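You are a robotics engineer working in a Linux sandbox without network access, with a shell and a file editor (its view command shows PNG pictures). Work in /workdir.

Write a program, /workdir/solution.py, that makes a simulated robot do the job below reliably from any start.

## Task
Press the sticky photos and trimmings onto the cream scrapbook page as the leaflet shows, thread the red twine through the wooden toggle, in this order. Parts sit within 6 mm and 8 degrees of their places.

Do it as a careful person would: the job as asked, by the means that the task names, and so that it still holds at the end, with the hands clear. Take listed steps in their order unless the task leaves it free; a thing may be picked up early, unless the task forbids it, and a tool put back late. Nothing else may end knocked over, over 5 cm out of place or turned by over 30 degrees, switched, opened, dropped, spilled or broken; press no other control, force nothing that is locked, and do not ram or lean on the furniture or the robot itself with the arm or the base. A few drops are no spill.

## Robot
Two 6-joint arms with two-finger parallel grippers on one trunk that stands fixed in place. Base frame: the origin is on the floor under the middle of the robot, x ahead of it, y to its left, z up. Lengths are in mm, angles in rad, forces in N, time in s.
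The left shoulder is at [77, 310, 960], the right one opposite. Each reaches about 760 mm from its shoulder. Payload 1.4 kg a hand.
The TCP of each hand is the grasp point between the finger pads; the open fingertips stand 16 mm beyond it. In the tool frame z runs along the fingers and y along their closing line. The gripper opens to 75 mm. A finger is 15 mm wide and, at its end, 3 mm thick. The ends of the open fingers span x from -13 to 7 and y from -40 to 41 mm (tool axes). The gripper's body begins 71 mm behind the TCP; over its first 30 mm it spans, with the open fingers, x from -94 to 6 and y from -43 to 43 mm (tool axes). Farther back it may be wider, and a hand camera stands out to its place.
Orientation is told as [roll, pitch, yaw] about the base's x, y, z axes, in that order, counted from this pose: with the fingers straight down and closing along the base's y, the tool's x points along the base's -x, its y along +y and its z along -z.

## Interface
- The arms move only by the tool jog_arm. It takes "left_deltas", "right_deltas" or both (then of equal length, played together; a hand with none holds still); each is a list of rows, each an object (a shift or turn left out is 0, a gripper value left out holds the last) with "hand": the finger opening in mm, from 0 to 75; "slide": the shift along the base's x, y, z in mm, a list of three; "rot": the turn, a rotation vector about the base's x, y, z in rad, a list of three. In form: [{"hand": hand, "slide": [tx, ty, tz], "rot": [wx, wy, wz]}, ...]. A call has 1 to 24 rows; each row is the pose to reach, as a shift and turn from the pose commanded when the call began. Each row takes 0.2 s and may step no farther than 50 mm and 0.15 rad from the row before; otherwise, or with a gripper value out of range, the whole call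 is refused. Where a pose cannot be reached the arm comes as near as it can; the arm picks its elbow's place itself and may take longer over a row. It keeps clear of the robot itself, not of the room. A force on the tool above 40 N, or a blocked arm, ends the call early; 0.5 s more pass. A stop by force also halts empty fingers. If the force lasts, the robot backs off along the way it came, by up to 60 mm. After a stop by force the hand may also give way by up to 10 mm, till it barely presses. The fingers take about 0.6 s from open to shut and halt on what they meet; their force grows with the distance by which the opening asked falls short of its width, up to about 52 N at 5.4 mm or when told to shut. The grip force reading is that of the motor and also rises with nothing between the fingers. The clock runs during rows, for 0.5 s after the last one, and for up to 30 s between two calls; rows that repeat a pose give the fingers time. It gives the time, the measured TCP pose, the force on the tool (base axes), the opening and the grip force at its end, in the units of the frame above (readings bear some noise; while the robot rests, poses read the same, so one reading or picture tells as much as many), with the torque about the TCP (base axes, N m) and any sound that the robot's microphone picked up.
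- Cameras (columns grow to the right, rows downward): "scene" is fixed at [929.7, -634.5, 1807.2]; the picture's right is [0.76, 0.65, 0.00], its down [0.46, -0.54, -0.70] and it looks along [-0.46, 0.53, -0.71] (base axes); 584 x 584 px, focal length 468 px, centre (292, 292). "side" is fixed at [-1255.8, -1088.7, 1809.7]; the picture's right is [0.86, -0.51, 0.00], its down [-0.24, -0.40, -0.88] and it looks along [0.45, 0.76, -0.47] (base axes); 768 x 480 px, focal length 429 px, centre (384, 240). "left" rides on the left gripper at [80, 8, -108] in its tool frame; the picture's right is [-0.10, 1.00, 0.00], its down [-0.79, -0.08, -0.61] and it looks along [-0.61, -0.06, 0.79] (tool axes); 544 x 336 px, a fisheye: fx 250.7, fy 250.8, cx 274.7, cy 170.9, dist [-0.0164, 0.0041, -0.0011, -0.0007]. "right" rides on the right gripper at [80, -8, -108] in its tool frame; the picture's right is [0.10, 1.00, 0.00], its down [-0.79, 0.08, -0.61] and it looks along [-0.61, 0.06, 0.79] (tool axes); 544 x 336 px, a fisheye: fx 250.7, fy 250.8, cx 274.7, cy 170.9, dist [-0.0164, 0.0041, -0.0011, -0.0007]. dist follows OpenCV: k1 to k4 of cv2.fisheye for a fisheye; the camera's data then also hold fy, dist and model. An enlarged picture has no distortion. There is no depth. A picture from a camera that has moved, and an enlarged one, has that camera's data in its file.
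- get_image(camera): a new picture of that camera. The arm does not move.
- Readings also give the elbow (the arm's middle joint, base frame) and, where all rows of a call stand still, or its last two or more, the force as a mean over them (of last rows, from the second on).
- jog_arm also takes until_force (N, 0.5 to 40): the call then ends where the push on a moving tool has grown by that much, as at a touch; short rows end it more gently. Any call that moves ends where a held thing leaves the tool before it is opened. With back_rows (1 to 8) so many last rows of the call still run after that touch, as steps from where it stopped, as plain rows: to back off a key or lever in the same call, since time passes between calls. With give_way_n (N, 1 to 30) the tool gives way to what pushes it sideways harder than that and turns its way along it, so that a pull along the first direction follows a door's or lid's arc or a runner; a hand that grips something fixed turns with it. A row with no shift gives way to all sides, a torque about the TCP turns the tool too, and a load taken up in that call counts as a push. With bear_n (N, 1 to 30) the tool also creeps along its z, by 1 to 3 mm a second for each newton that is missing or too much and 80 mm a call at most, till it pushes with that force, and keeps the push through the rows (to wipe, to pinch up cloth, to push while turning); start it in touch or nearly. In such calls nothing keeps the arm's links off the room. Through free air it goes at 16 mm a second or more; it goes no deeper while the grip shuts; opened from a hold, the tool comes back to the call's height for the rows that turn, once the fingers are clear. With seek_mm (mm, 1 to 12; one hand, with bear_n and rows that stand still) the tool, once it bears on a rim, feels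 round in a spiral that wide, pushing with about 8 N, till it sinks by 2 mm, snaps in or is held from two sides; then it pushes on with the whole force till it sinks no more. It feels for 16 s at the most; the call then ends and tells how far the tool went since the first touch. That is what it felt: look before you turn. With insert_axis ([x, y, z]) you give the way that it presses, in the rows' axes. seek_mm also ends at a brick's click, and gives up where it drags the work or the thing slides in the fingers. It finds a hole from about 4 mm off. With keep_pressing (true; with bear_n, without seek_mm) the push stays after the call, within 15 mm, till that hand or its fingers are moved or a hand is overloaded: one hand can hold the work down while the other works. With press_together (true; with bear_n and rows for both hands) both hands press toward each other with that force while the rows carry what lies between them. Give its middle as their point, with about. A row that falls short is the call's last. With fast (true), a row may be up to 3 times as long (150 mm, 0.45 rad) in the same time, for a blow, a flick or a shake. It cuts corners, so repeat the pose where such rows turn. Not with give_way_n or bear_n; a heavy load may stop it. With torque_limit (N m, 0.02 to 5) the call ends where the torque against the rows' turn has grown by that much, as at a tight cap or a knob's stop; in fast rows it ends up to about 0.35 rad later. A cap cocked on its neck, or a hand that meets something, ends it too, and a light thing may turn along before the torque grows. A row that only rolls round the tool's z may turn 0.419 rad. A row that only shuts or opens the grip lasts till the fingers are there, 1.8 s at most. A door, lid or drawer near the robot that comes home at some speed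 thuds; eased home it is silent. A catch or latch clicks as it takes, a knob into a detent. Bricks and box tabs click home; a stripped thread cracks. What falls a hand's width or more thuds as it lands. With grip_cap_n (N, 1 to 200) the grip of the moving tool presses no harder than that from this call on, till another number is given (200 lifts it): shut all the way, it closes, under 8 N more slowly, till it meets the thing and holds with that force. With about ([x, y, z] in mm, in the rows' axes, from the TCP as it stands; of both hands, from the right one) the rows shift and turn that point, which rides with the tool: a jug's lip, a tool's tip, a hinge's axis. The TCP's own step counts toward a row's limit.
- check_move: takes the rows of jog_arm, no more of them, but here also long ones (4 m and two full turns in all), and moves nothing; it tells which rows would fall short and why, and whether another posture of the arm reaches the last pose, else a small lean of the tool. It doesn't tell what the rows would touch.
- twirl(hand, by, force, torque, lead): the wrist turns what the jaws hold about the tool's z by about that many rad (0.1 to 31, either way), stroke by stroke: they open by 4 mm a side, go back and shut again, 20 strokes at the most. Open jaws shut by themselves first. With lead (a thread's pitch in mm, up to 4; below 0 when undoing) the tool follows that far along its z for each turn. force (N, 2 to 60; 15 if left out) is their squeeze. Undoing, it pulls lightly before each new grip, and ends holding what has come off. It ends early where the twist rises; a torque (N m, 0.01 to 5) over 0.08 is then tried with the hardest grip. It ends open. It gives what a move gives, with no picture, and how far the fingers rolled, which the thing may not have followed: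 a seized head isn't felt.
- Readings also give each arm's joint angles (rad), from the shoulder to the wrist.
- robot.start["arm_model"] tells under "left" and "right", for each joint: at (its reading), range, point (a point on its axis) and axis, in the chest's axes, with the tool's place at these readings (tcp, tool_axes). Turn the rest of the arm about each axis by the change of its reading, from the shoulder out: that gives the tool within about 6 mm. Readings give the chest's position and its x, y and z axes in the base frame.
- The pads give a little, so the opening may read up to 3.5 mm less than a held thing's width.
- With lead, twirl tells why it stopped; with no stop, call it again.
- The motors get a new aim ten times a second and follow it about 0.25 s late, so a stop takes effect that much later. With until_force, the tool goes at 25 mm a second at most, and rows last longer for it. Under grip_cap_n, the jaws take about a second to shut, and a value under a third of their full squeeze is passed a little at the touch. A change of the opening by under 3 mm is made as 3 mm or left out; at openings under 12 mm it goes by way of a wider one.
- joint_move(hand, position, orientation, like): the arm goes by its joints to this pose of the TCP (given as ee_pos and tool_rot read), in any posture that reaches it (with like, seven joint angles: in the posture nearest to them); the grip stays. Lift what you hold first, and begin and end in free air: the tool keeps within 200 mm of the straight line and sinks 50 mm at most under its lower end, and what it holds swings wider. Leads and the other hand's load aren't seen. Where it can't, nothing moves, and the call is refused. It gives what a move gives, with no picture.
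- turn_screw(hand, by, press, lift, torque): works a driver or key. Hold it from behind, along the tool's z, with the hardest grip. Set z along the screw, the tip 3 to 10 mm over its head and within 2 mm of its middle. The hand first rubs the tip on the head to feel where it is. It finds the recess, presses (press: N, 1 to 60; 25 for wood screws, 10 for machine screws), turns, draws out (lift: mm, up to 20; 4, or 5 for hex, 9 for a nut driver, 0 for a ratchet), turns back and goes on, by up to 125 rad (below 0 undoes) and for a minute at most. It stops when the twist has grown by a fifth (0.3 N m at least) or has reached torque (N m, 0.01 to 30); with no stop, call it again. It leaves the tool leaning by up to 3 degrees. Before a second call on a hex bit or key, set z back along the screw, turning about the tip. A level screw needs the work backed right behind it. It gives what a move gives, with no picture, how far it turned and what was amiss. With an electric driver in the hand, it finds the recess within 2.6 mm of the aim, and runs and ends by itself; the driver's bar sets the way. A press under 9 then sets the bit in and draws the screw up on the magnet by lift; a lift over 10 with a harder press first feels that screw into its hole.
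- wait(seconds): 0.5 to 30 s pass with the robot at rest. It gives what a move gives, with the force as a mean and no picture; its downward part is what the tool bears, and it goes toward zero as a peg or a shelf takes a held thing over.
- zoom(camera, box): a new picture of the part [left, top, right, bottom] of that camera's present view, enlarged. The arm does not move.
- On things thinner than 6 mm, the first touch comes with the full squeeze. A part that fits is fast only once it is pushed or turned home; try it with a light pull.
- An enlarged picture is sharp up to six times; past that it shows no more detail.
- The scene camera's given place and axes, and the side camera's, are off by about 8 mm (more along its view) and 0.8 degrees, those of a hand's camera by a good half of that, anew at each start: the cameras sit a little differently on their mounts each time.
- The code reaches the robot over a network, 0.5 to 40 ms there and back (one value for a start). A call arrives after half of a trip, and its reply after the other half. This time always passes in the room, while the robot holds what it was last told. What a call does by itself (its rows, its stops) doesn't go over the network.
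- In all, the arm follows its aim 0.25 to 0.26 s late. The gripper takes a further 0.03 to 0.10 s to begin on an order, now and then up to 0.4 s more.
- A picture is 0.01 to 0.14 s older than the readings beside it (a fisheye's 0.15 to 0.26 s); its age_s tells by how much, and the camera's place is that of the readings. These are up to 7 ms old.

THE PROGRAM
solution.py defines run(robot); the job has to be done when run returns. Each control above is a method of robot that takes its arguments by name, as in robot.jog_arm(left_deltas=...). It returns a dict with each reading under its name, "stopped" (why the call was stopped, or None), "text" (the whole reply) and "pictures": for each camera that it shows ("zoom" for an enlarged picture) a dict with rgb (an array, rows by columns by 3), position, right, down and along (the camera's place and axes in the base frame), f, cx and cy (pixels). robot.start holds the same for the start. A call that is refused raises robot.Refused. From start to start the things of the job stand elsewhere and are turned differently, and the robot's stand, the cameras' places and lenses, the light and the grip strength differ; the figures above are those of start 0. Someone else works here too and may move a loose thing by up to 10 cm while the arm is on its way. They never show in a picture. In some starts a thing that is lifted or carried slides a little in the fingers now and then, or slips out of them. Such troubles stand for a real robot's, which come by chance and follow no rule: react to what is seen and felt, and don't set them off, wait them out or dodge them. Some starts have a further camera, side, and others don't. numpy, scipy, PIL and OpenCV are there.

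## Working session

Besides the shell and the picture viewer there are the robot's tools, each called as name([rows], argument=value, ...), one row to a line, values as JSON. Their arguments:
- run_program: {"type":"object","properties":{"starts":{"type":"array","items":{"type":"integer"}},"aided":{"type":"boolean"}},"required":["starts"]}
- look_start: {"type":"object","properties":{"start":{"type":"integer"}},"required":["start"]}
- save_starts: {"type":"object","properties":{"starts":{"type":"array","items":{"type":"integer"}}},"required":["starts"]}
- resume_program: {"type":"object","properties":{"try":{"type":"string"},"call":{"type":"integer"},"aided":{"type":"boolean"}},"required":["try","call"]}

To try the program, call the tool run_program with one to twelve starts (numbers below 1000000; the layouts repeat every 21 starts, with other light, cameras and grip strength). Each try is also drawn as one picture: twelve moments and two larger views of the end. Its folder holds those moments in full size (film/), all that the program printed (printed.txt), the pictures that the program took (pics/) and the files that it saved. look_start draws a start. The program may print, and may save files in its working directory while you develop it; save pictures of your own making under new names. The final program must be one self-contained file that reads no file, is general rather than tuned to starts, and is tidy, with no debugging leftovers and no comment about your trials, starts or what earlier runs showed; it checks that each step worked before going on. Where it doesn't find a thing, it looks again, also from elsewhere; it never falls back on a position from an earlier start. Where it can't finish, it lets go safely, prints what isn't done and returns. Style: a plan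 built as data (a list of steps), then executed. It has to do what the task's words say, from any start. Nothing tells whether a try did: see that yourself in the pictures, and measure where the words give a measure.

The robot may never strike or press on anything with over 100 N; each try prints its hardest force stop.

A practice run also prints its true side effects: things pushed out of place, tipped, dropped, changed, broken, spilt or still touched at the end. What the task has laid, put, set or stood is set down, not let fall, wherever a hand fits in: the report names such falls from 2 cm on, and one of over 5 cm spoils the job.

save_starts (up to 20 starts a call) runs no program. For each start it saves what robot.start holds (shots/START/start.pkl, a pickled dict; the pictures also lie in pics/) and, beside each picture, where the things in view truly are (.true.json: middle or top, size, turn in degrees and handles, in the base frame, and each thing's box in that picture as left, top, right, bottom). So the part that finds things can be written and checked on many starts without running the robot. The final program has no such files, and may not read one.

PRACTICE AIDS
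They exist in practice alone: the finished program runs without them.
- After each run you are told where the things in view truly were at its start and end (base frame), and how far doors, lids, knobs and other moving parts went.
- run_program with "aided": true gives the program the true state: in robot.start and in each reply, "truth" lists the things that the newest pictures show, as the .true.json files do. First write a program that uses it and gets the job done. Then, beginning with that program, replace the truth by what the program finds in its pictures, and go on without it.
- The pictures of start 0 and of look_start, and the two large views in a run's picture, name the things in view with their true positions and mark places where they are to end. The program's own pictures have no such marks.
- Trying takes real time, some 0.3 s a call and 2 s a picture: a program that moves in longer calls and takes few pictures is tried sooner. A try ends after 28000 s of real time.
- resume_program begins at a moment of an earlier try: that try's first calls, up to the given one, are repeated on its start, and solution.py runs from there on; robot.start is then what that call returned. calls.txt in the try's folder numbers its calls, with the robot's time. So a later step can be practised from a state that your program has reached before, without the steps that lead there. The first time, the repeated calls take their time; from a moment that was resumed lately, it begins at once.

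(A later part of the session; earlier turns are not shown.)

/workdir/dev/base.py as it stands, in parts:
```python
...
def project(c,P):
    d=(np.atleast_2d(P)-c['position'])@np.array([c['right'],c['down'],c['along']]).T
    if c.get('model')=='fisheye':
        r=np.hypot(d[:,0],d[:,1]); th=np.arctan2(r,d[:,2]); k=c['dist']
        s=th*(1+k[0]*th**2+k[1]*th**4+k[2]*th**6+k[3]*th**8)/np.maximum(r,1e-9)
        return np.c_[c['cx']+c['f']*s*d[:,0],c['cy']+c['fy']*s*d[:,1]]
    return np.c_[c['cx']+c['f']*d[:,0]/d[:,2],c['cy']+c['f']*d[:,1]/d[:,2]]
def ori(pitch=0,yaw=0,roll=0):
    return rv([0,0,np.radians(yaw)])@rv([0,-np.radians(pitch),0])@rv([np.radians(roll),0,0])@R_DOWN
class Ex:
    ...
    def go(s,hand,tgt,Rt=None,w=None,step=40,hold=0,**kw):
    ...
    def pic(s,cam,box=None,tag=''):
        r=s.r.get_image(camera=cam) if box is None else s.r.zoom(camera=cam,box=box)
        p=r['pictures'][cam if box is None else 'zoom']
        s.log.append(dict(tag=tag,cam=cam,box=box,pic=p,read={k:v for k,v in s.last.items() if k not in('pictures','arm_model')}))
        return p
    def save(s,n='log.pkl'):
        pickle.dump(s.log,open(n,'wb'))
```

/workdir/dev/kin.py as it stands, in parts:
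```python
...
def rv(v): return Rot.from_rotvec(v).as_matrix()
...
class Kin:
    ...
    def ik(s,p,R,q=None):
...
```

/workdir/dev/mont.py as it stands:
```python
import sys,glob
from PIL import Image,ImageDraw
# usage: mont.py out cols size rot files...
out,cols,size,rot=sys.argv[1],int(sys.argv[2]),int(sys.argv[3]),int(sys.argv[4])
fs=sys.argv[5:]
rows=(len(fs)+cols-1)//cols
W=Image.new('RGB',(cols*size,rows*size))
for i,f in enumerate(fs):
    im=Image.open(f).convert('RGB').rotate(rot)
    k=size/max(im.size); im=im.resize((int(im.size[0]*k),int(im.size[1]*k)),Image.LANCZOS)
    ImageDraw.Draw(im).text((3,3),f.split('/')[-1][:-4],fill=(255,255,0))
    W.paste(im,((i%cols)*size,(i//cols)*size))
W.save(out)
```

run_program(starts=[0], aided=true)

```text
start 0: the program ran to its end; ended at 7 s after 14 calls; force stops 0; side effects: none; picture: runs/006_start0/film.png
truly, at the start (base frame, mm): big wheel photo middle [595.0, 95.0, 766.0], turned -90.0 degrees; pier photo middle [595.0, -335.0, 766.0], turned -90.0 degrees; lighthouse photo middle [595.0, 190.0, 766.0], turned -90.0 degrees; title banner middle [500.0, 150.0, 766.0], turned -90.0 degrees; journaling tag middle [405.0, -420.0, 766.0], turned -90.0 degrees; fair ticket middle [610.0, -430.0, 766.0], turned -90.0 degrees; pink heart middle [534.0, -425.0, 766.0], turned -90.0 degrees; yellow star middle [493.0, -335.0, 766.0], turned -90.0 degrees; stitched green button middle [405.0, -325.0, 766.0], turned -90.0 degrees; stitched blue button middle [420.0, 190.0, 766.0], turned -90.0 degrees; wooden toggle middle [420.0, 100.0, 772.0], turned -90.0 degrees; red twine middle [612.0, 362.0, 745.0]
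truly, at the end (base frame, mm): big wheel photo middle [595.0, 95.0, 766.0], turned -90.0 degrees; pier photo middle [595.0, -335.0, 766.0], turned -90.0 degrees; lighthouse photo middle [595.0, 190.0, 766.0], turned -90.0 degrees; title banner middle [500.0, 150.0, 766.0], turned -90.0 degrees; journaling tag middle [405.0, -420.0, 766.0], turned -90.0 degrees; fair ticket middle [610.0, -430.0, 766.0], turned -90.0 degrees; pink heart middle [534.0, -425.0, 766.0], turned -90.0 degrees; yellow star middle [493.0, -335.0, 766.0], turned -90.0 degrees; stitched green button middle [405.0, -325.0, 766.0], turned -90.0 degrees; stitched blue button middle [420.0, 190.0, 766.0], turned -90.0 degrees; wooden toggle middle [420.0, 100.0, 772.0], turned -90.0 degrees; red twine middle [612.0, 362.0, 745.0]; scrapbook page middle [495.0, -120.0, 755.0], turned -90.0 degrees; black project board middle [495.0, -120.0, 751.0], turned -90.0 degrees; page leaflet middle [889.0, 4.0, 873.0], turned -99.0 degrees
[ 560 -150 1000] [555.1, -152.4, 998.6] [0.002, -0.862, 0.182] [-2.9, 0.1, -0.8] 75.0 0.1 None []
[ 690  -90 1000] [689.5, -91.0, 1005.0] [0.005, -1.023, 0.171] [-3.9, -2.4, -2.2] 75.0 0.2 None []
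[ 560 -150 1000] [564.2, -147.9, 995.7] [-0.014, -0.7, 0.185] [2.7, 1.7, 0.1] 75.0 0.1 None []
[ 485. -150.  946.] [484.7, -153.1, 949.6] [-0.005, -0.187, 0.002] [-4.9, -2.2, -1.1] 75.0 0.0 None []
```

```bash
cd /workdir; d=$(ls -d runs/*|tail -1); ls $d; python3 dev/mont.py pics/m.png 3 544 180 $(ls $d/pics/0*.png | grep -v /000_ | sed -n '2,8p;10p;9p')
```

```text
calls.txt
film
film.png
log.pkl
pics
printed.txt
solution.py
```

View /workdir/pics/m.png

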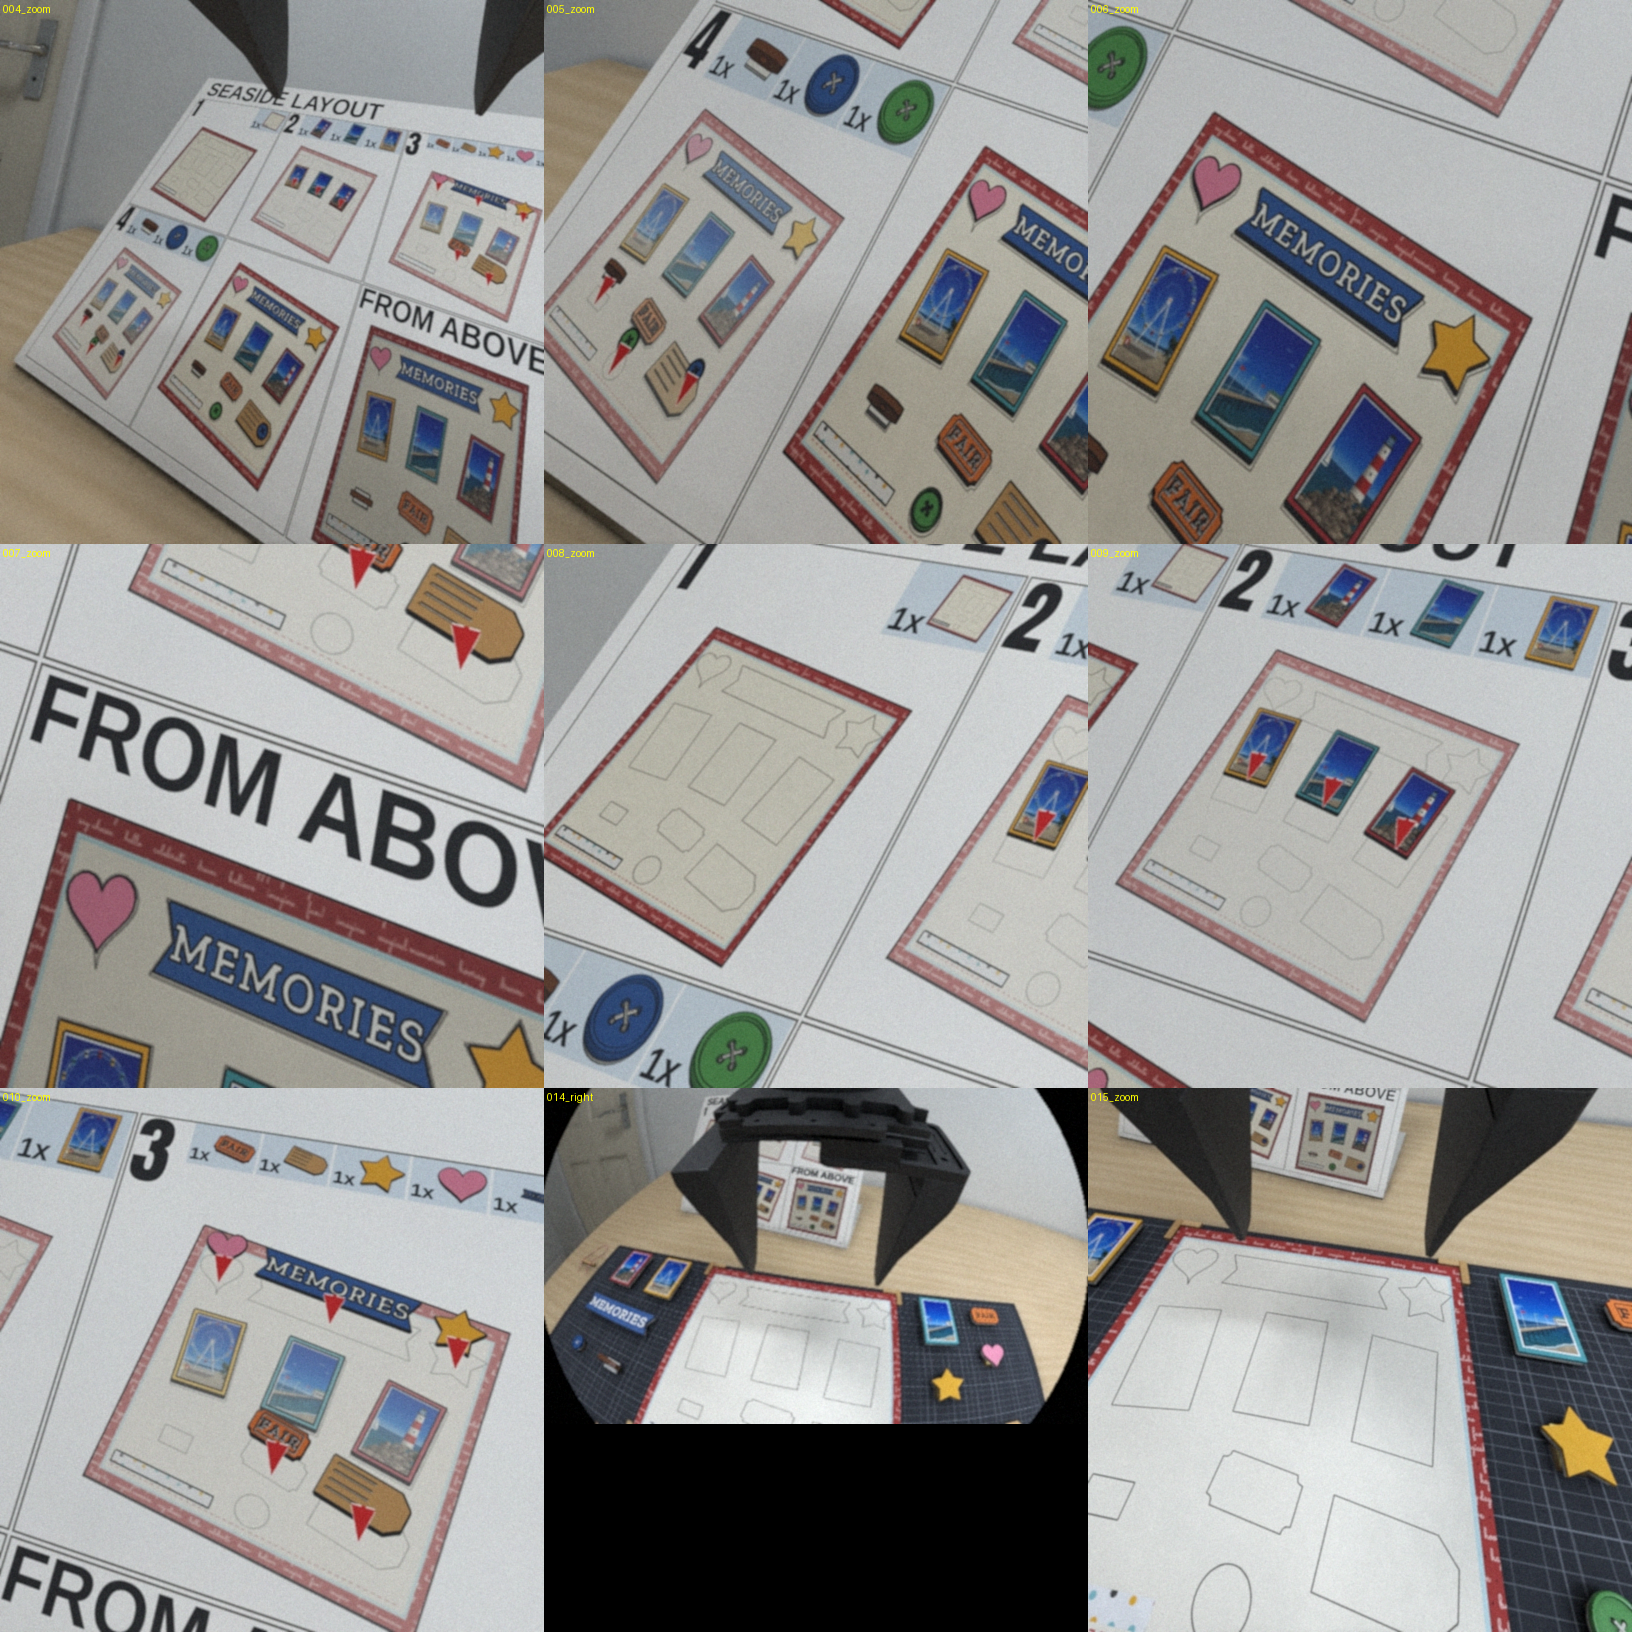

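```bash
cd /workdir; cat > dev/e1.py <<'EOF'
def run(robot):
    e=Ex(robot); s=robot.start
    T={t['name']:t for t in s['truth']}
    tg=np.array(T['wooden toggle']['centre'])
    page=tg+[75,-220,-16]
    c=s['pictures']['scene']
    for dx in (-90,90):
        for dy in (-340,-170,0,170,340,480):
            u=project(c,page+[dx,dy,0])[0]
            e.pic('scene',[int(u[0])-50,int(u[1])-50,int(u[0])+50,int(u[1])+50],tag='tile')
    e.go('right',[560,-200,1000],ori(40,0))
    e.go('right',[660,-160,960],ori(50,0))
    c=e.pic('right')
    e.pic('right',[150,0,350,160])
    e.pic('right',[200,0,320,120])
    e.pic('right',[150,0,270,120])
    e.save()
EOF
cat dev/kin.py dev/base.py dev/e1.py > solution.py
```

```text
(no output)
```

run_program(starts=[2], aided=true)

```text
start 2: the program ran to its end; ended at 4 s after 18 calls; force stops 0; side effects: none; picture: runs/007_start2/film.png
truly, at the start (base frame, mm): big wheel photo middle [545.0, 95.0, 766.0], turned -90.0 degrees; pier photo middle [545.0, -335.0, 766.0], turned -90.0 degrees; lighthouse photo middle [545.0, 190.0, 766.0], turned -90.0 degrees; title banner middle [450.0, 150.0, 766.0], turned -90.0 degrees; journaling tag middle [355.0, -420.0, 766.0], turned -90.0 degrees; fair ticket middle [560.0, -430.0, 766.0], turned -90.0 degrees; pink heart middle [484.0, -425.0, 766.0], turned -90.0 degrees; yellow star middle [442.0, -335.0, 766.0], turned -90.0 degrees; stitched green button middle [355.0, -325.0, 766.0], turned -90.0 degrees; stitched blue button middle [370.0, 190.0, 766.0], turned -90.0 degrees; wooden toggle middle [370.0, 100.0, 772.0], turned -90.0 degrees; red twine middle [562.0, 362.0, 745.0]; scrapbook page middle [445.0, -120.0, 755.0], turned -90.0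 degrees; black project board middle [445.0, -120.0, 751.0], turned -90.0 degrees
truly, at the end (base frame, mm): big wheel photo middle [545.0, 95.0, 766.0], turned -90.0 degrees; pier photo middle [545.0, -335.0, 766.0], turned -90.0 degrees; lighthouse photo middle [545.0, 190.0, 766.0], turned -90.0 degrees; title banner middle [450.0, 150.0, 766.0], turned -90.0 degrees; journaling tag middle [355.0, -420.0, 766.0], turned -90.0 degrees; fair ticket middle [560.0, -430.0, 766.0], turned -90.0 degrees; pink heart middle [484.0, -425.0, 766.0], turned -90.0 degrees; yellow star middle [442.0, -335.0, 766.0], turned -90.0 degrees; stitched green button middle [355.0, -325.0, 766.0], turned -90.0 degrees; stitched blue button middle [370.0, 190.0, 766.0], turned -90.0 degrees; wooden toggle middle [370.0, 100.0, 772.0], turned -90.0 degrees; red twine middle [562.0, 362.0, 745.0]; page leaflet middle [748.0, -67.0, 873.0], turned -95.0 degrees; scrapbook page middle [445.0, -120.0, 755.0], turned -90.0 degrees; black project board middle [445.0, -120.0, 751.0], turned -90.0 degrees
[ 560 -200 1000] [554.2, -199.0, 999.6] [0.005, -0.686, 0.0] [-4.4, -1.1, -1.3] 75.0 0.0 None []
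[ 660 -160  960] [656.2, -160.1, 963.9] [0.01, -0.869, -0.007] [-3.7, -1.5, -1.6] 75.0 0.0 None []
```

```bash
cd /workdir; d=$(ls -d runs/*|tail -1); cat > dev/mosaic.py <<'EOF'
import sys,pickle,numpy as np,cv2
sys.path.insert(0,'dev')
from kin import *
exec(open('dev/base.py').read())
L=pickle.load(open(sys.argv[1]+'/log.pkl','rb'))
page=np.array([445,-120,756.])
s=0.5
xs=np.arange(200,-200,-s); ys=np.arange(560,-450,-s)
X,Y=np.meshgrid(xs,ys,indexing='ij')
P=np.c_[X.ravel(),Y.ravel(),0*X.ravel()]+page
out=np.zeros(X.shape+(3,),np.uint8); best=np.full(X.shape,1e9)
for l in L:
    if l['tag']!='tile': continue
    uv=project(l['pic'],P).reshape(X.shape+(2,)).astype(np.float32)
    im=cv2.remap(l['pic']['rgb'],uv[...,0],uv[...,1],cv2.INTER_LINEAR)
    d=np.abs(uv-292).max(-1); m=(d<best)&(d<290); out[m]=im[m]; best[m]=d[m]
cv2.imwrite('pics/mosaic0.png',out[...,::-1])
EOF
python3 dev/mosaic.py $d;  python3 dev/mont.py pics/m.png 3 544 180 $(ls $d/pics/0*.png | tail -3)
```

```text
(no output)
```

View /workdir/pics/mosaic0.png

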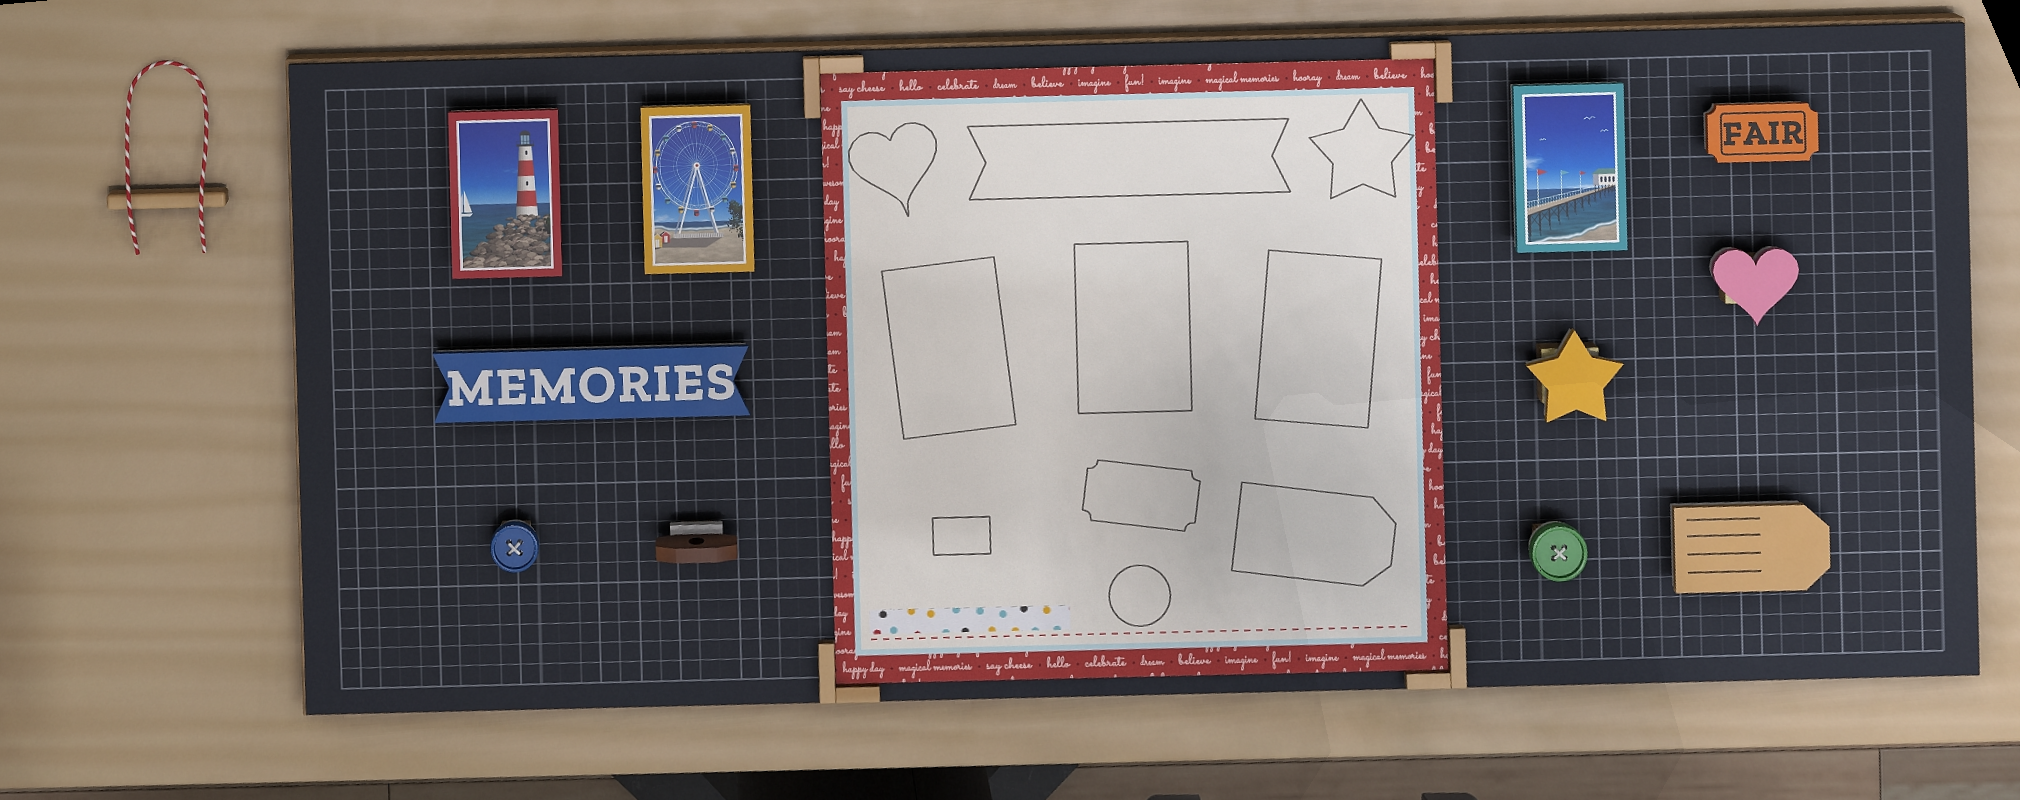

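View /workdir/pics/m.png

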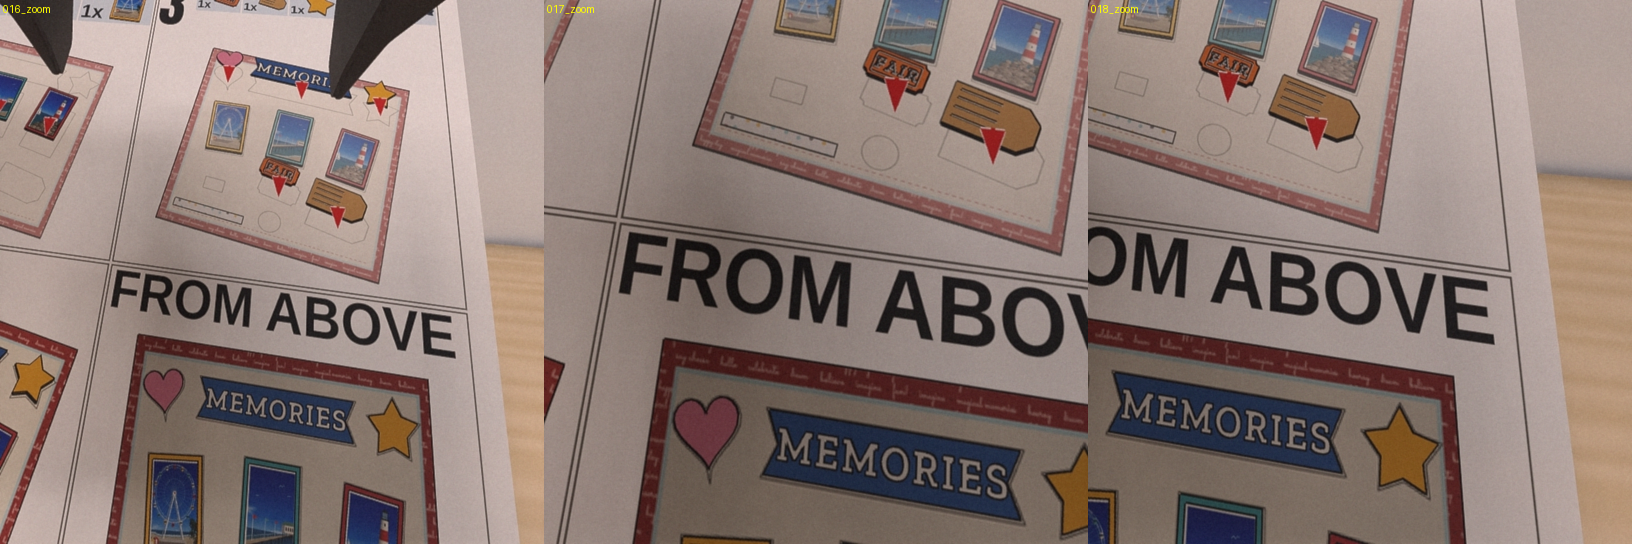

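```bash
cd /workdir; cat > dev/mosaic2.py <<'EOF'
import sys,pickle,numpy as np,cv2
sys.path.insert(0,'dev')
from kin import *
from scipy.optimize import least_squares
from scipy.ndimage import map_coordinates
exec(open('dev/base.py').read())
L=[l for l in pickle.load(open('runs/007_start2/log.pkl','rb')) if l['tag']=='tile']
page=np.array([445,-120,0.])
c0=L[0]['pic']
# picked in mosaic0 (col,row)
px=np.array([[820,73],[1437,58],[1450,672],[836,686],[289,64],[1965,23],[1979,674],[306,714]],float)
Pm=np.c_[200-px[:,1]*.5,560-px[:,0]*.5,np.full(8,756)]+page
uv=project(c0,Pm)
Pt=np.array([[152.5,152.5,756],[152.5,-152.5,756],[-152.5,-152.5,756],[-152.5,152.5,756],[165,420,754],[165,-420,754],[-165,-420,754],[-165,420,754]])+page
def adj(c,x):
    R=rv(x[3:]); return dict(c,position=c['position']+x[:3],right=R@c['right'],down=R@c['down'],along=R@c['along'])
r=least_squares(lambda x:np.r_[(project(adj(c0,x),Pt)-uv).ravel(),x[:3]/30],np.zeros(6),x_scale=[1,1,1,1e-3,1e-3,1e-3])
print(r.x,r.fun.round(1))
def mosaic(z,s=0.25,x0=175,y0=540,y1=-430):
    xs=np.arange(x0,-x0,-s); ys=np.arange(y0,y1,-s)
    X,Y=np.meshgrid(xs,ys,indexing='ij')
    P=np.c_[X.ravel(),Y.ravel(),0*X.ravel()+z]+page
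    out=np.zeros(X.shape+(3,),np.uint8); best=np.full(X.shape,1e9)
    for l in L:
        uv=project(adj(l['pic'],r.x),P).reshape(X.shape+(2,)).astype(np.float32)
        im=cv2.remap(l['pic']['rgb'],uv[...,0],uv[...,1],cv2.INTER_CUBIC)
        d=np.abs(uv-292).max(-1); m=(d<best)&(d<290); out[m]=im[m]; best[m]=d[m]
    return out
for z in (754,756,769):
    cv2.imwrite(f'pics/mos{z}.png',mosaic(z)[...,::-1])
m=cv2.imread('pics/mos754.png').astype(float).mean(-1)
from scipy.signal import find_peaks
def peaks(p,o):
    i,_=find_peaks(p,prominence=4)
    return [(round(o-.25*(k+0.5*(p[k-1]-p[k+1])/(p[k-1]-2*p[k]+p[k+1])),1),int(p[k])) for k in i]
col=lambda y:int((540-y)*4); row=lambda x:int((175-x)*4)
print('x L',peaks(m[:,col(395):col(360)].mean(1),175))
print('x R',peaks(m[:,col(-355):col(-395)].mean(1),175))
print('y',peaks(m[row(-120):row(-145)].mean(0),540))
EOF
python3 dev/mosaic2.py | sed 's/np.float64//g;s/[()]//g'; python3 -c "
import cv2
m=cv2.imread('/workdir/pics/mos756.png'); cv2.imwrite('/workdir/pics/m.png',m[60:1340,(540-160)*4:(540+160)*4])"
```

```text
[ 6.18412231e-01 -5.25029137e+00 -2.61855629e+00  1.32909912e-03
  7.58858453e-03 -2.47211009e-02] [-3.4 -2.6  4.7 -2.   1.9  3.9 -2.3  3.   0.9  2.7 -2.5  2.2  0.3 -3.5
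  0.5 -3.8  0.  -0.2 -0.1]
x L [165.9, 88, 163.2, 47, 150.4, 123, 148.9, 47, 140.6, 96, 139.2, 47, 130.6, 95, 128.4, 47, 120.5, 106, 117.8, 47, 110.5, 97, 109.2, 47, 100.3, 124, 91.8, 47, 90.4, 95, 85.2, 46, 80.4, 94, 76.0, 46, 70.4, 95, 68.9, 46, 60.3, 94, 59.0, 46, 50.1, 121, 48.4, 47, 40.2, 97, 31.6, 47, 30.2, 100, 28.7, 47, 20.2, 94, 11.6, 47, 10.1, 93, 1.5, 47, -0.1, 119, -8.2, 48, -9.6, 96, -18.1, 47, -19.6, 94, -21.0, 47, -29.7, 100, -38.2, 47, -39.7, 97, -43.2, 48, -50.0, 127, -52.6, 47, -59.8, 96, -61.3, 47, -69.8, 98, -76.8, 48, -79.9, 95, -88.4, 48, -89.9, 95, -91.4, 48, -100.2, 124, -108.5, 48, -110.0, 97, -111.6, 48, -120.0, 104, -121.6, 48, -130.1, 94, -138.5, 48, -140.2, 98, -143.5, 48, -150.4, 123, -156.7, 45, -163.8, 130]
x R [169.0, 61, 166.3, 108, 163.7, 58, 150.8, 151, 146.2, 57, 141.0, 124, 132.8, 57, 130.9, 116, 122.3, 58, 120.9, 123, 112.1, 58, 110.8, 118, 109.4, 58, 100.5, 152, 92.1, 58, 90.7, 119, 82.1, 58, 80.6, 116, 79.2, 58, 70.6, 122, 69.2, 58, 60.5, 119, 59.2, 58, 50.3, 153, 41.8, 58, 40.4, 114, 31.8, 58, 30.3, 123, 28.9, 58, 20.3, 119, 11.7, 58, 10.2, 119, 8.9, 58, -0.0, 152, -1.6, 58, -9.5, 118, -18.1, 63, -19.5, 130, -21.0, 65, -29.6, 130, -38.2, 65, -39.7, 126, -48.2, 65, -49.9, 168, -54.2, 65, -59.8, 131, -64.7, 64, -69.8, 130, -71.4, 64, -79.9, 128, -87.7, 64, -90.0, 128, -91.4, 64, -100.2, 167, -102.0, 64, -110.1, 124, -111.6, 64, -120.2, 133, -121.8, 64, -130.2, 127, -131.8, 63, -140.3, 130, -148.8, 64, -150.5, 164, -152.3, 60, -163.9, 163]
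y [420.4, 115, 418.8, 45, 401.6, 113, 394.2, 48, 391.8, 110, 387.4, 48, 382.0, 87, 372.2, 54, 361.5, 76, 351.7, 115, 349.9, 48, 341.9, 84, 332.0, 54, 321.4, 74, 311.6, 105, 301.7, 85, 291.9, 54, 281.3, 77, 271.5, 114, 265.7, 49, 261.6, 85, 259.9, 49, 251.0, 115, 241.1, 78, 239.4, 49, 231.3, 114, 229.5, 49, 221.5, 86, 211.7, 52, 201.0, 117, 199.2, 49, 191.2, 114, 189.4, 49, 181.3, 84, 171.5, 51, 160.9, 102, 154.8, 90, 153.1, 108, 151.6, 99, 148.7, 110, 146.6, 96, 143.1, 186, 135.0, 179, 130.0, 171, 126.2, 177, 118.0, 178, 113.8, 177, 106.6, 189, 103.5, 181, 100.7, 186, 92.1, 183, 82.1, 188, 77.7, 178, 71.6, 178, 65.5, 188, 59.7, 179, 57.9, 188, 53.7, 177, 46.3, 181, 41.3, 179, 39.3, 183, 35.5, 173, 29.4, 171, 23.0, 178, 19.0, 175, 15.4, 169, 11.3, 170, 5.3, 164, -0.8, 173, -14.1, 165, -18.8, 171, -24.9, 170, -32.6, 170, -34.8, 166, -38.1, 169, -43.3, 162, -46.9, 166, -51.0, 164, -57.2, 165, -63.2, 172, -66.8, 167, -74.2, 171, -87.4, 168, -93.5, 169, -99.5, 168, -105.3, 175, -109.6, 167, -117.4, 167, -121.1, 171, -139.9, 170, -142.9, 177, -144.5, 94, -150.7, 93, -152.1, 101, -155.3, 93, -159.8, 104, -161.9, 97, -170.5, 52, -180.3, 87, -187.0, 50, -190.2, 119, -193.8, 51, -200.7, 89, -210.7, 55, -220.6, 90, -228.6, 52, -230.4, 121, -232.3, 53, -240.3, 86, -249.2, 54, -250.9, 132, -258.3, 57, -260.7, 103, -267.9, 58, -270.6, 132, -278.6, 58, -280.5, 93, -291.1, 64, -301.0, 142, -309.1, 60, -310.8, 135, -317.6, 61, -320.7, 95, -331.4, 67, -341.2, 111, -349.4, 63, -351.1, 144, -360.9, 101, -371.7, 72, -381.5, 118, -383.3, 65, -391.3, 145, -399.4, 65, -401.9, 115, -418.2, 61, -420.1, 172]
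```

View /workdir/pics/m.png

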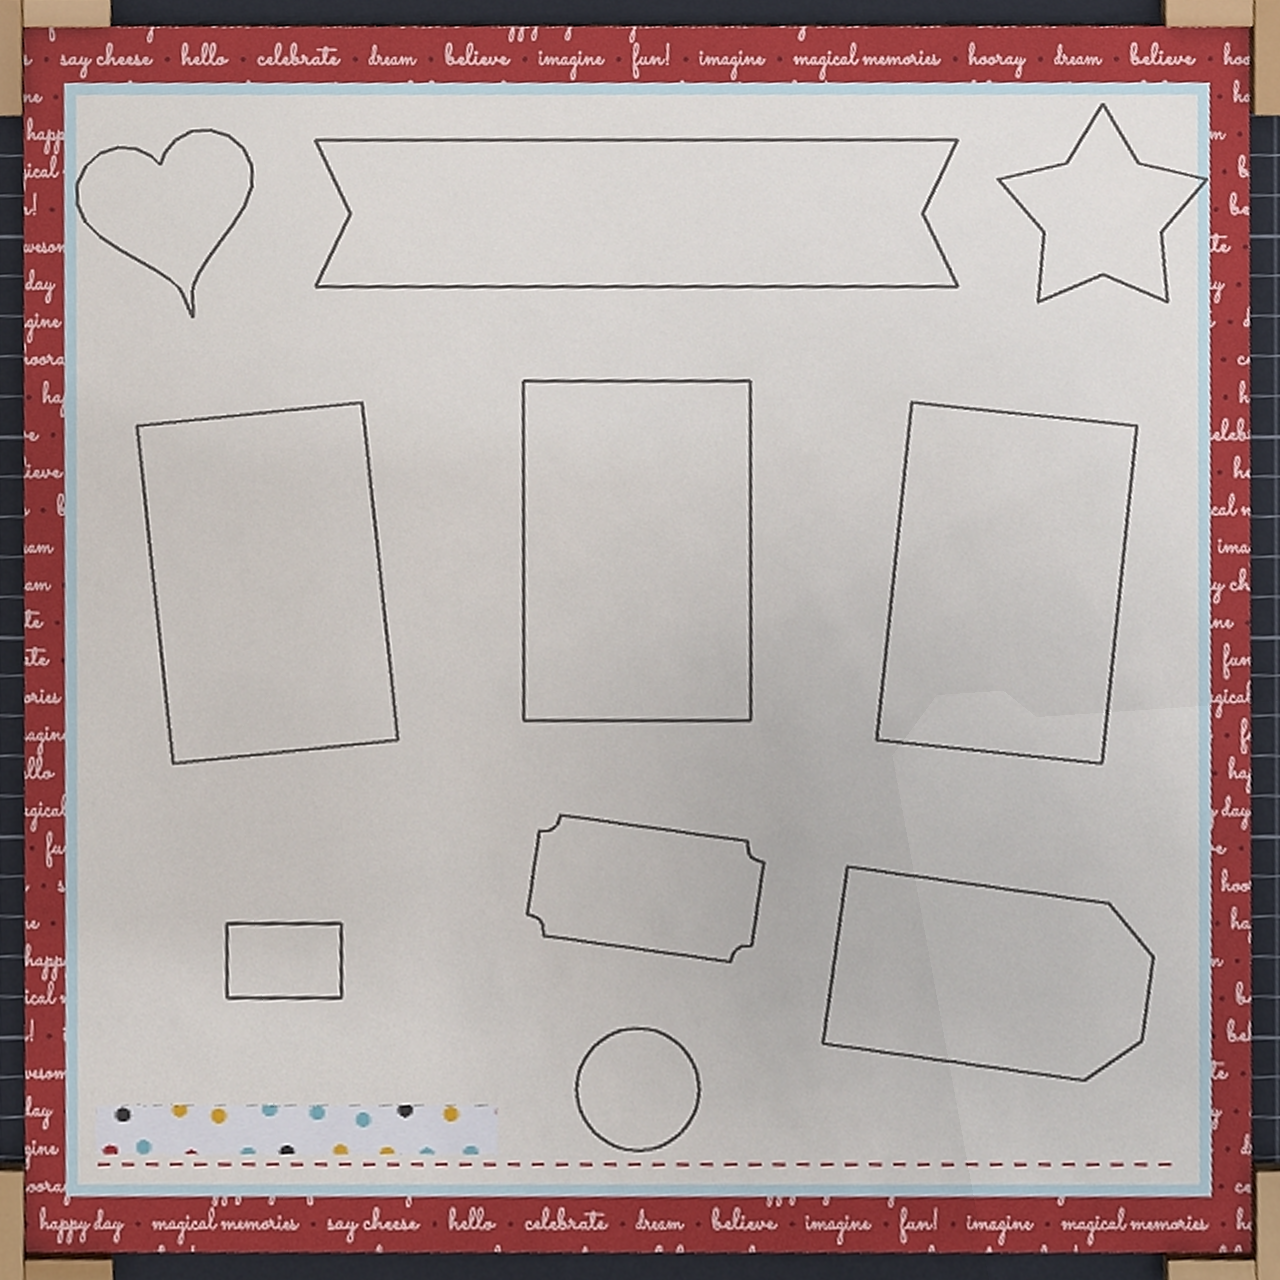

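```bash
cd /workdir; python3 - <<'EOF'
s=open('dev/mosaic2.py').read()
s=s[:s.index("for z in (754,756,769)")]
s+='''
# second pass, from features read off the first rectification
A=[(160-27/4,160-24/4,756),(160-26/4,160-1250/4,756),(160-1252/4,160-1251/4,756),(160-1252/4,160-23/4,756),(150.4,401.6,754),(150.8,-401.9,754),(-150.5,-401.9,754),(-150.4,401.6,754)]
B=[(152.5,152.5,756),(152.5,-152.5,756),(-152.5,-152.5,756),(-152.5,152.5,756),(150,400,754),(150,-400,754),(-150,-400,754),(-150,400,754)]
uv=project(adj(c0,r.x),np.array(A)+page)
Pt=np.array(B)+page
r=least_squares(lambda x:np.r_[(project(adj(c0,x),Pt)-uv).ravel(),x[:3]/30],np.zeros(6),x_scale=[1,1,1,1e-3,1e-3,1e-3])
print(r.x,r.fun.round(1))
for z in (754,756,769):
    cv2.imwrite(f'pics/mos{z}.png',mosaic(z)[...,::-1])
m=cv2.imread('pics/mos769.png')
def crop(x,y,hx,hy): return m[int((175-x-hx)*4):int((175-x+hx)*4),int((540-y-hy)*4):int((540-y+hy)*4)]
r1=np.hstack([crop(5,270,30,85),crop(-90,-300,30,45),crop(115,-310,30,35)])
r2=np.hstack([crop(40,-305,30,30),crop(-5,-215,30,30),crop(-90,-205,30,30),crop(-75,310,30,30),crop(-75,220,30,45)])
cv2.imwrite('pics/m.png',np.vstack([r1,r2]))
'''
open('dev/mosaic2.py','w').write(s)
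EOF
python3 dev/mosaic2.py
```

```text
[ 6.18412231e-01 -5.25029137e+00 -2.61855629e+00  1.32909912e-03
  7.58858453e-03 -2.47211009e-02] [-3.4 -2.6  4.7 -2.   1.9  3.9 -2.3  3.   0.9  2.7 -2.5  2.2  0.3 -3.5
  0.5 -3.8  0.  -0.2 -0.1]
[-5.99354654e-01 -1.21630983e+01 -6.80511986e+00  5.30788671e-03
  8.00245031e-03 -2.61430251e-02] [-0.2 -0.3  0.1 -0.5 -0.3 -0.1 -1.6  0.2  1.1  0.4  0.6  0.2 -0.1 -0.3
  0.1  0.4 -0.  -0.4 -0.2]
```

View /workdir/pics/m.png

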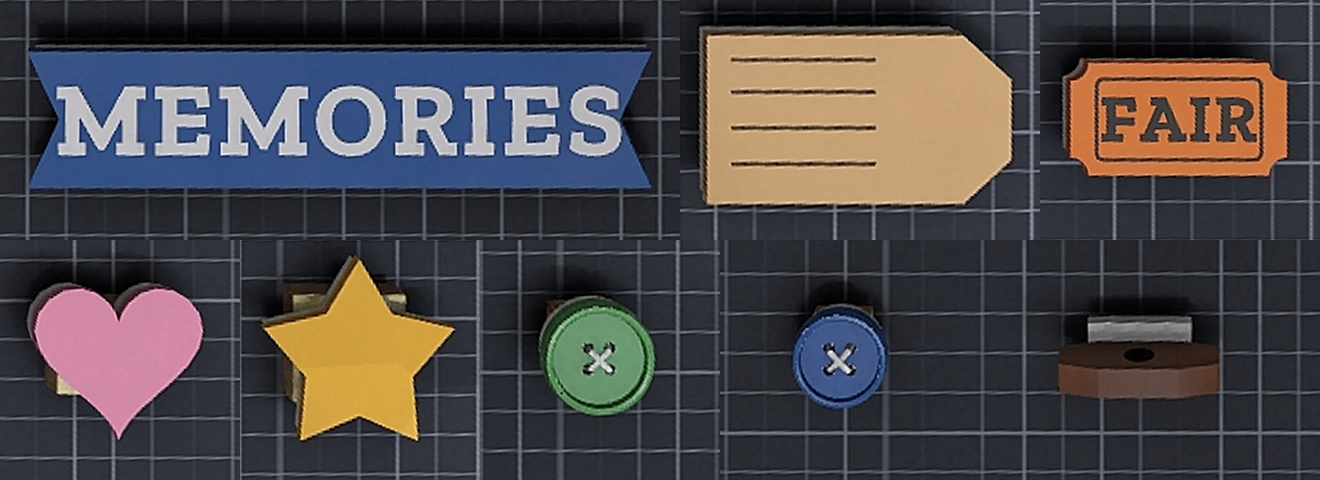

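```bash
cd /workdir; cat > dev/reach.py <<'EOF'
import sys;sys.path.insert(0,'dev')
from kin import *
exec(open('dev/base.py').read())
s=pickle.load(open('shots/0/start.pkl','rb'))
K={h:Kin(s,h) for h in('left','right')}
def ok(h,p,R,m=0.06):
    k=K[h]; q0=k.at.copy()
    q,e,mar=k.ik(p,R,np.array([0,1.,1.,1.,1.57,0]))
    return e<0.3 and mar.min()>m and q[2]>0.25
parts={ # pick xy, place xy, turn, grasp yaws, offsets
'light':((100,310),(14,-92),-6,[0],[(-20,0)]),
'light2':((100,215),(14,-92),-6,[0],[(-20,0)]),
'wheel':((100,215),(14,92),6,[0],[(-20,0)]),
'pier':((100,-215),(22,0),0,[0],[(-20,0)]),
'banner':((5,270),(106,0),0,[90,-90],[(0,0),(0,-40),(0,40)]),
'tag':((-90,-300),(-84,-88),-8,[90,-90],[(0,0)]),
'ticket':((115,-310),(-62,-2),-8,[0,90,-90],[(0,0)]),
'star':((-5,-215),(106,-116),0,[0],[(0,0)]),
'heart':((45,-305),(112,116),12,[0],[(0,0)]),
'green':((-90,-205),(-112,0),0,[0,45,-45],[(0,0)]),
'blue':((-75,310),(-87,-110),-8,[0,-45,-60,45],[(0,0)]),
'toggle':((-75,220),(-80,88),0,[0,90,-90],[(0,0)]),
'twine':((80,470),(-60,88),0,[0],[(0,0)]),
}
for n,(a,b,t,yaws,offs) in parts.items():
  print(n)
  for page in ((495,-120),(495,-170),(445,-20),(445,-220),(395,-220),(395,-120)):
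    out=[]
    for h in K:
      best=None
      for y in yaws:
        for o in offs:
          need=[]
          for P,yy in((a,y),(b,y+t)):
            need.append([pt for pt in range(-10,61,5) if all(ok(h,np.r_[np.add(page,P)+o,z]-16*ori(pt,yy)[:,2],ori(pt,yy)) for z in(760,790))])
          both=[p for p in need[0] if p in need[1]]
          c=min(both,key=abs) if both else 99
          if best is None or abs(c)<abs(best[0]): best=(c,y,o,[min(x,key=abs) if x else None for x in need])
      out.append(f'{h} {best}')
    print('  ',page,' | '.join(out))
EOF
time python3 dev/reach.py
```

```text
light
   (495, -120) left (60, 0, (-20, 0), [10, 60]) | right (99, 0, (-20, 0), [None, 0])
   (495, -170) left (99, 0, (-20, 0), [15, None]) | right (60, 0, (-20, 0), [60, 0])
   (445, -20) left (20, 0, (-20, 0), [0, 20]) | right (99, 0, (-20, 0), [None, 0])
   (445, -220) left (99, 0, (-20, 0), [10, None]) | right (35, 0, (-20, 0), [35, 0])
   (395, -220) left (99, 0, (-20, 0), [0, None]) | right (25, 0, (-20, 0), [25, 0])
   (395, -120) left (40, 0, (-20, 0), [0, 40]) | right (55, 0, (-20, 0), [55, 0])
light2
   (495, -120) left (60, 0, (-20, 0), [20, 60]) | right (45, 0, (-20, 0), [45, 0])
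   (495, -170) left (99, 0, (-20, 0), [25, None]) | right (35, 0, (-20, 0), [35, 0])
   (445, -20) left (20, 0, (-20, 0), [0, 20]) | right (99, 0, (-20, 0), [None, 0])
   (445, -220) left (99, 0, (-20, 0), [20, None]) | right (20, 0, (-20, 0), [20, 0])
   (395, -220) left (99, 0, (-20, 0), [10, None]) | right (5, 0, (-20, 0), [5, 0])
   (395, -120) left (40, 0, (-20, 0), [0, 40]) | right (25, 0, (-20, 0), [25, 0])
wheel
   (495, -120) left (20, 0, (-20, 0), [20, 15]) | right (45, 0, (-20, 0), [45, 5])
   (495, -170) left (25, 0, (-20, 0), [25, 25]) | right (35, 0, (-20, 0), [35, 0])
   (445, -20) left (0, 0, (-20, 0), [0, 0]) | right (99, 0, (-20, 0), [None, 15])
   (445, -220) left (30, 0, (-20, 0), [20, 30]) | right (20, 0, (-20, 0), [20, 0])
   (395, -220) left (15, 0, (-20, 0), [10, 15]) | right (5, 0, (-20, 0), [5, 0])
   (395, -120) left (0, 0, (-20, 0), [0, 0]) | right (25, 0, (-20, 0), [25, 0])
pier
   (495, -120) left (99, 0, (-20, 0), [None, 35]) | right (10, 0, (-20, 0), [10, 0])
   (495, -170) left (99, 0, (-20, 0), [None, 50]) | right (10, 0, (-20, 0), [10, 0])
   (445, -20) left (99, 0, (-20, 0), [None, 5]) | right (0, 0, (-20, 0), [0, 0])
   (445, -220) left (99, 0, (-20, 0), [None, 60]) | right (0, 0, (-20, 0), [0, 0])
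   (395, -220) left (99, 0, (-20, 0), [None, 55]) | right (0, 0, (-20, 0), [0, 0])
   (395, -120) left (99, 0, (-20, 0), [None, 15]) | right (0, 0, (-20, 0), [0, 0])
banner
   (495, -120) left (99, 90, (0, 0), [0, None]) | right (55, 90, (0, 0), [45, 55])
   (495, -170) left (99, 90, (0, 0), [0, None]) | right (55, 90, (0, 40), [40, 55])
   (445, -20) left (-10, 90, (0, 40), [0, -10]) | right (45, 90, (0, -40), [45, 20])
   (445, -220) left (99, 90, (0, 0), [-10, None]) | right (0, 90, (0, -40), [0, 0])
   (395, -220) left (50, -90, (0, 40), [0, 50]) | right (0, 90, (0, 0), [0, 0])
   (395, -120) left (30, -90, (0, 40), [0, 30]) | right (15, 90, (0, -40), [15, 0])
tag
   (495, -120) left (99, 90, (0, 0), [None, None]) | right (0, 90, (0, 0), [0, 0])
   (495, -170) left (99, 90, (0, 0), [None, None]) | right (0, 90, (0, 0), [0, 0])
   (445, -20) left (50, -90, (0, 0), [50, 5]) | right (0, 90, (0, 0), [0, 0])
   (445, -220) left (99, 90, (0, 0), [None, None]) | right (0, -90, (0, 0), [0, 0])
   (395, -220) left (99, 90, (0, 0), [None, None]) | right (0, -90, (0, 0), [0, 0])
   (395, -120) left (99, 90, (0, 0), [None, None]) | right (0, 90, (0, 0), [0, 0])
ticket
   (495, -120) left (99, 0, (0, 0), [None, 20]) | right (20, 0, (0, 0), [20, 0])
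   (495, -170) left (99, 0, (0, 0), [None, 35]) | right (25, 0, (0, 0), [25, 0])
   (445, -20) left (99, 0, (0, 0), [None, 0]) | right (0, 90, (0, 0), [0, 0])
   (445, -220) left (99, 0, (0, 0), [None, 45]) | right (-5, 90, (0, 0), [-5, 0])
   (395, -220) left (99, 0, (0, 0), [None, 35]) | right (0, 90, (0, 0), [0, 0])
   (395, -120) left (99, 0, (0, 0), [None, 5]) | right (0, 0, (0, 0), [0, 0])
star
   (495, -120) left (99, 0, (0, 0), [None, None]) | right (15, 0, (0, 0), [0, 15])
   (495, -170) left (99, 0, (0, 0), [None, None]) | right (15, 0, (0, 0), [0, 15])
   (445, -20) left (99, 0, (0, 0), [None, 50]) | right (10, 0, (0, 0), [0, 10])
   (445, -220) left (99, 0, (0, 0), [None, None]) | right (5, 0, (0, 0), [0, 5])
   (395, -220) left (99, 0, (0, 0), [None, None]) | right (0, 0, (0, 0), [0, 0])
   (395, -120) left (99, 0, (0, 0), [None, None]) | right (0, 0, (0, 0), [0, 0])
heart
   (495, -120) left (99, 0, (0, 0), [None, 40]) | right (35, 0, (0, 0), [5, 35])
   (495, -170) left (99, 0, (0, 0), [None, 55]) | right (30, 0, (0, 0), [10, 30])
   (445, -20) left (99, 0, (0, 0), [None, 15]) | right (40, 0, (0, 0), [0, 40])
   (445, -220) left (99, 0, (0, 0), [None, 55]) | right (15, 0, (0, 0), [0, 15])
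   (395, -220) left (99, 0, (0, 0), [None, 40]) | right (5, 0, (0, 0), [0, 5])
   (395, -120) left (99, 0, (0, 0), [None, 15]) | right (15, 0, (0, 0), [0, 15])
green
   (495, -120) left (60, -45, (0, 0), [60, 15]) | right (0, 0, (0, 0), [0, 0])
   (495, -170) left (99, 0, (0, 0), [None, 30]) | right (0, 0, (0, 0), [0, 0])
   (445, -20) left (30, -45, (0, 0), [30, 0]) | right (0, 0, (0, 0), [0, 0])
   (445, -220) left (99, 0, (0, 0), [None, 45]) | right (0, 0, (0, 0), [0, 0])
   (395, -220) left (99, 0, (0, 0), [None, 35]) | right (0, 0, (0, 0), [0, 0])
   (395, -120) left (45, -45, (0, 0), [45, 0]) | right (0, 0, (0, 0), [0, 0])
blue
   (495, -120) left (35, -45, (0, 0), [0, 35]) | right (30, 45, (0, 0), [30, 0])
   (495, -170) left (45, -45, (0, 0), [0, 45]) | right (20, 45, (0, 0), [20, 0])
   (445, -20) left (0, 45, (0, 0), [0, 0]) | right (45, 45, (0, 0), [45, 0])
   (445, -220) left (50, -45, (0, 0), [0, 50]) | right (0, 0, (0, 0), [0, 0])
   (395, -220) left (45, -45, (0, 0), [0, 45]) | right (0, 0, (0, 0), [0, 0])
   (395, -120) left (25, -45, (0, 0), [0, 25]) | right (20, 45, (0, 0), [20, 0])
toggle
   (495, -120) left (0, 0, (0, 0), [0, 0]) | right (15, 0, (0, 0), [15, 0])
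   (495, -170) left (10, 0, (0, 0), [0, 10]) | right (5, 0, (0, 0), [5, 0])
   (445, -20) left (0, 0, (0, 0), [0, 0]) | right (30, 90, (0, 0), [30, 0])
   (445, -220) left (10, 0, (0, 0), [0, 10]) | right (0, 0, (0, 0), [0, 0])
   (395, -220) left (0, 0, (0, 0), [0, 0]) | right (0, 0, (0, 0), [0, 0])
   (395, -120) left (0, 0, (0, 0), [0, 0]) | right (0, 0, (0, 0), [0, 0])
twine
   (495, -120) left (10, 0, (0, 0), [10, 5]) | right (99, 0, (0, 0), [None, 0])
   (495, -170) left (15, 0, (0, 0), [10, 15]) | right (99, 0, (0, 0), [None, 0])
   (445, -20) left (5, 0, (0, 0), [5, 0]) | right (99, 0, (0, 0), [None, 0])
   (445, -220) left (15, 0, (0, 0), [0, 15]) | right (99, 0, (0, 0), [None, 0])
   (395, -220) left (5, 0, (0, 0), [0, 5]) | right (99, 0, (0, 0), [None, 0])
   (395, -120) left (0, 0, (0, 0), [0, 0]) | right (99, 0, (0, 0), [None, 0])
real	1m13.268s
user	1m10.953s
sys	0m0.060s
```

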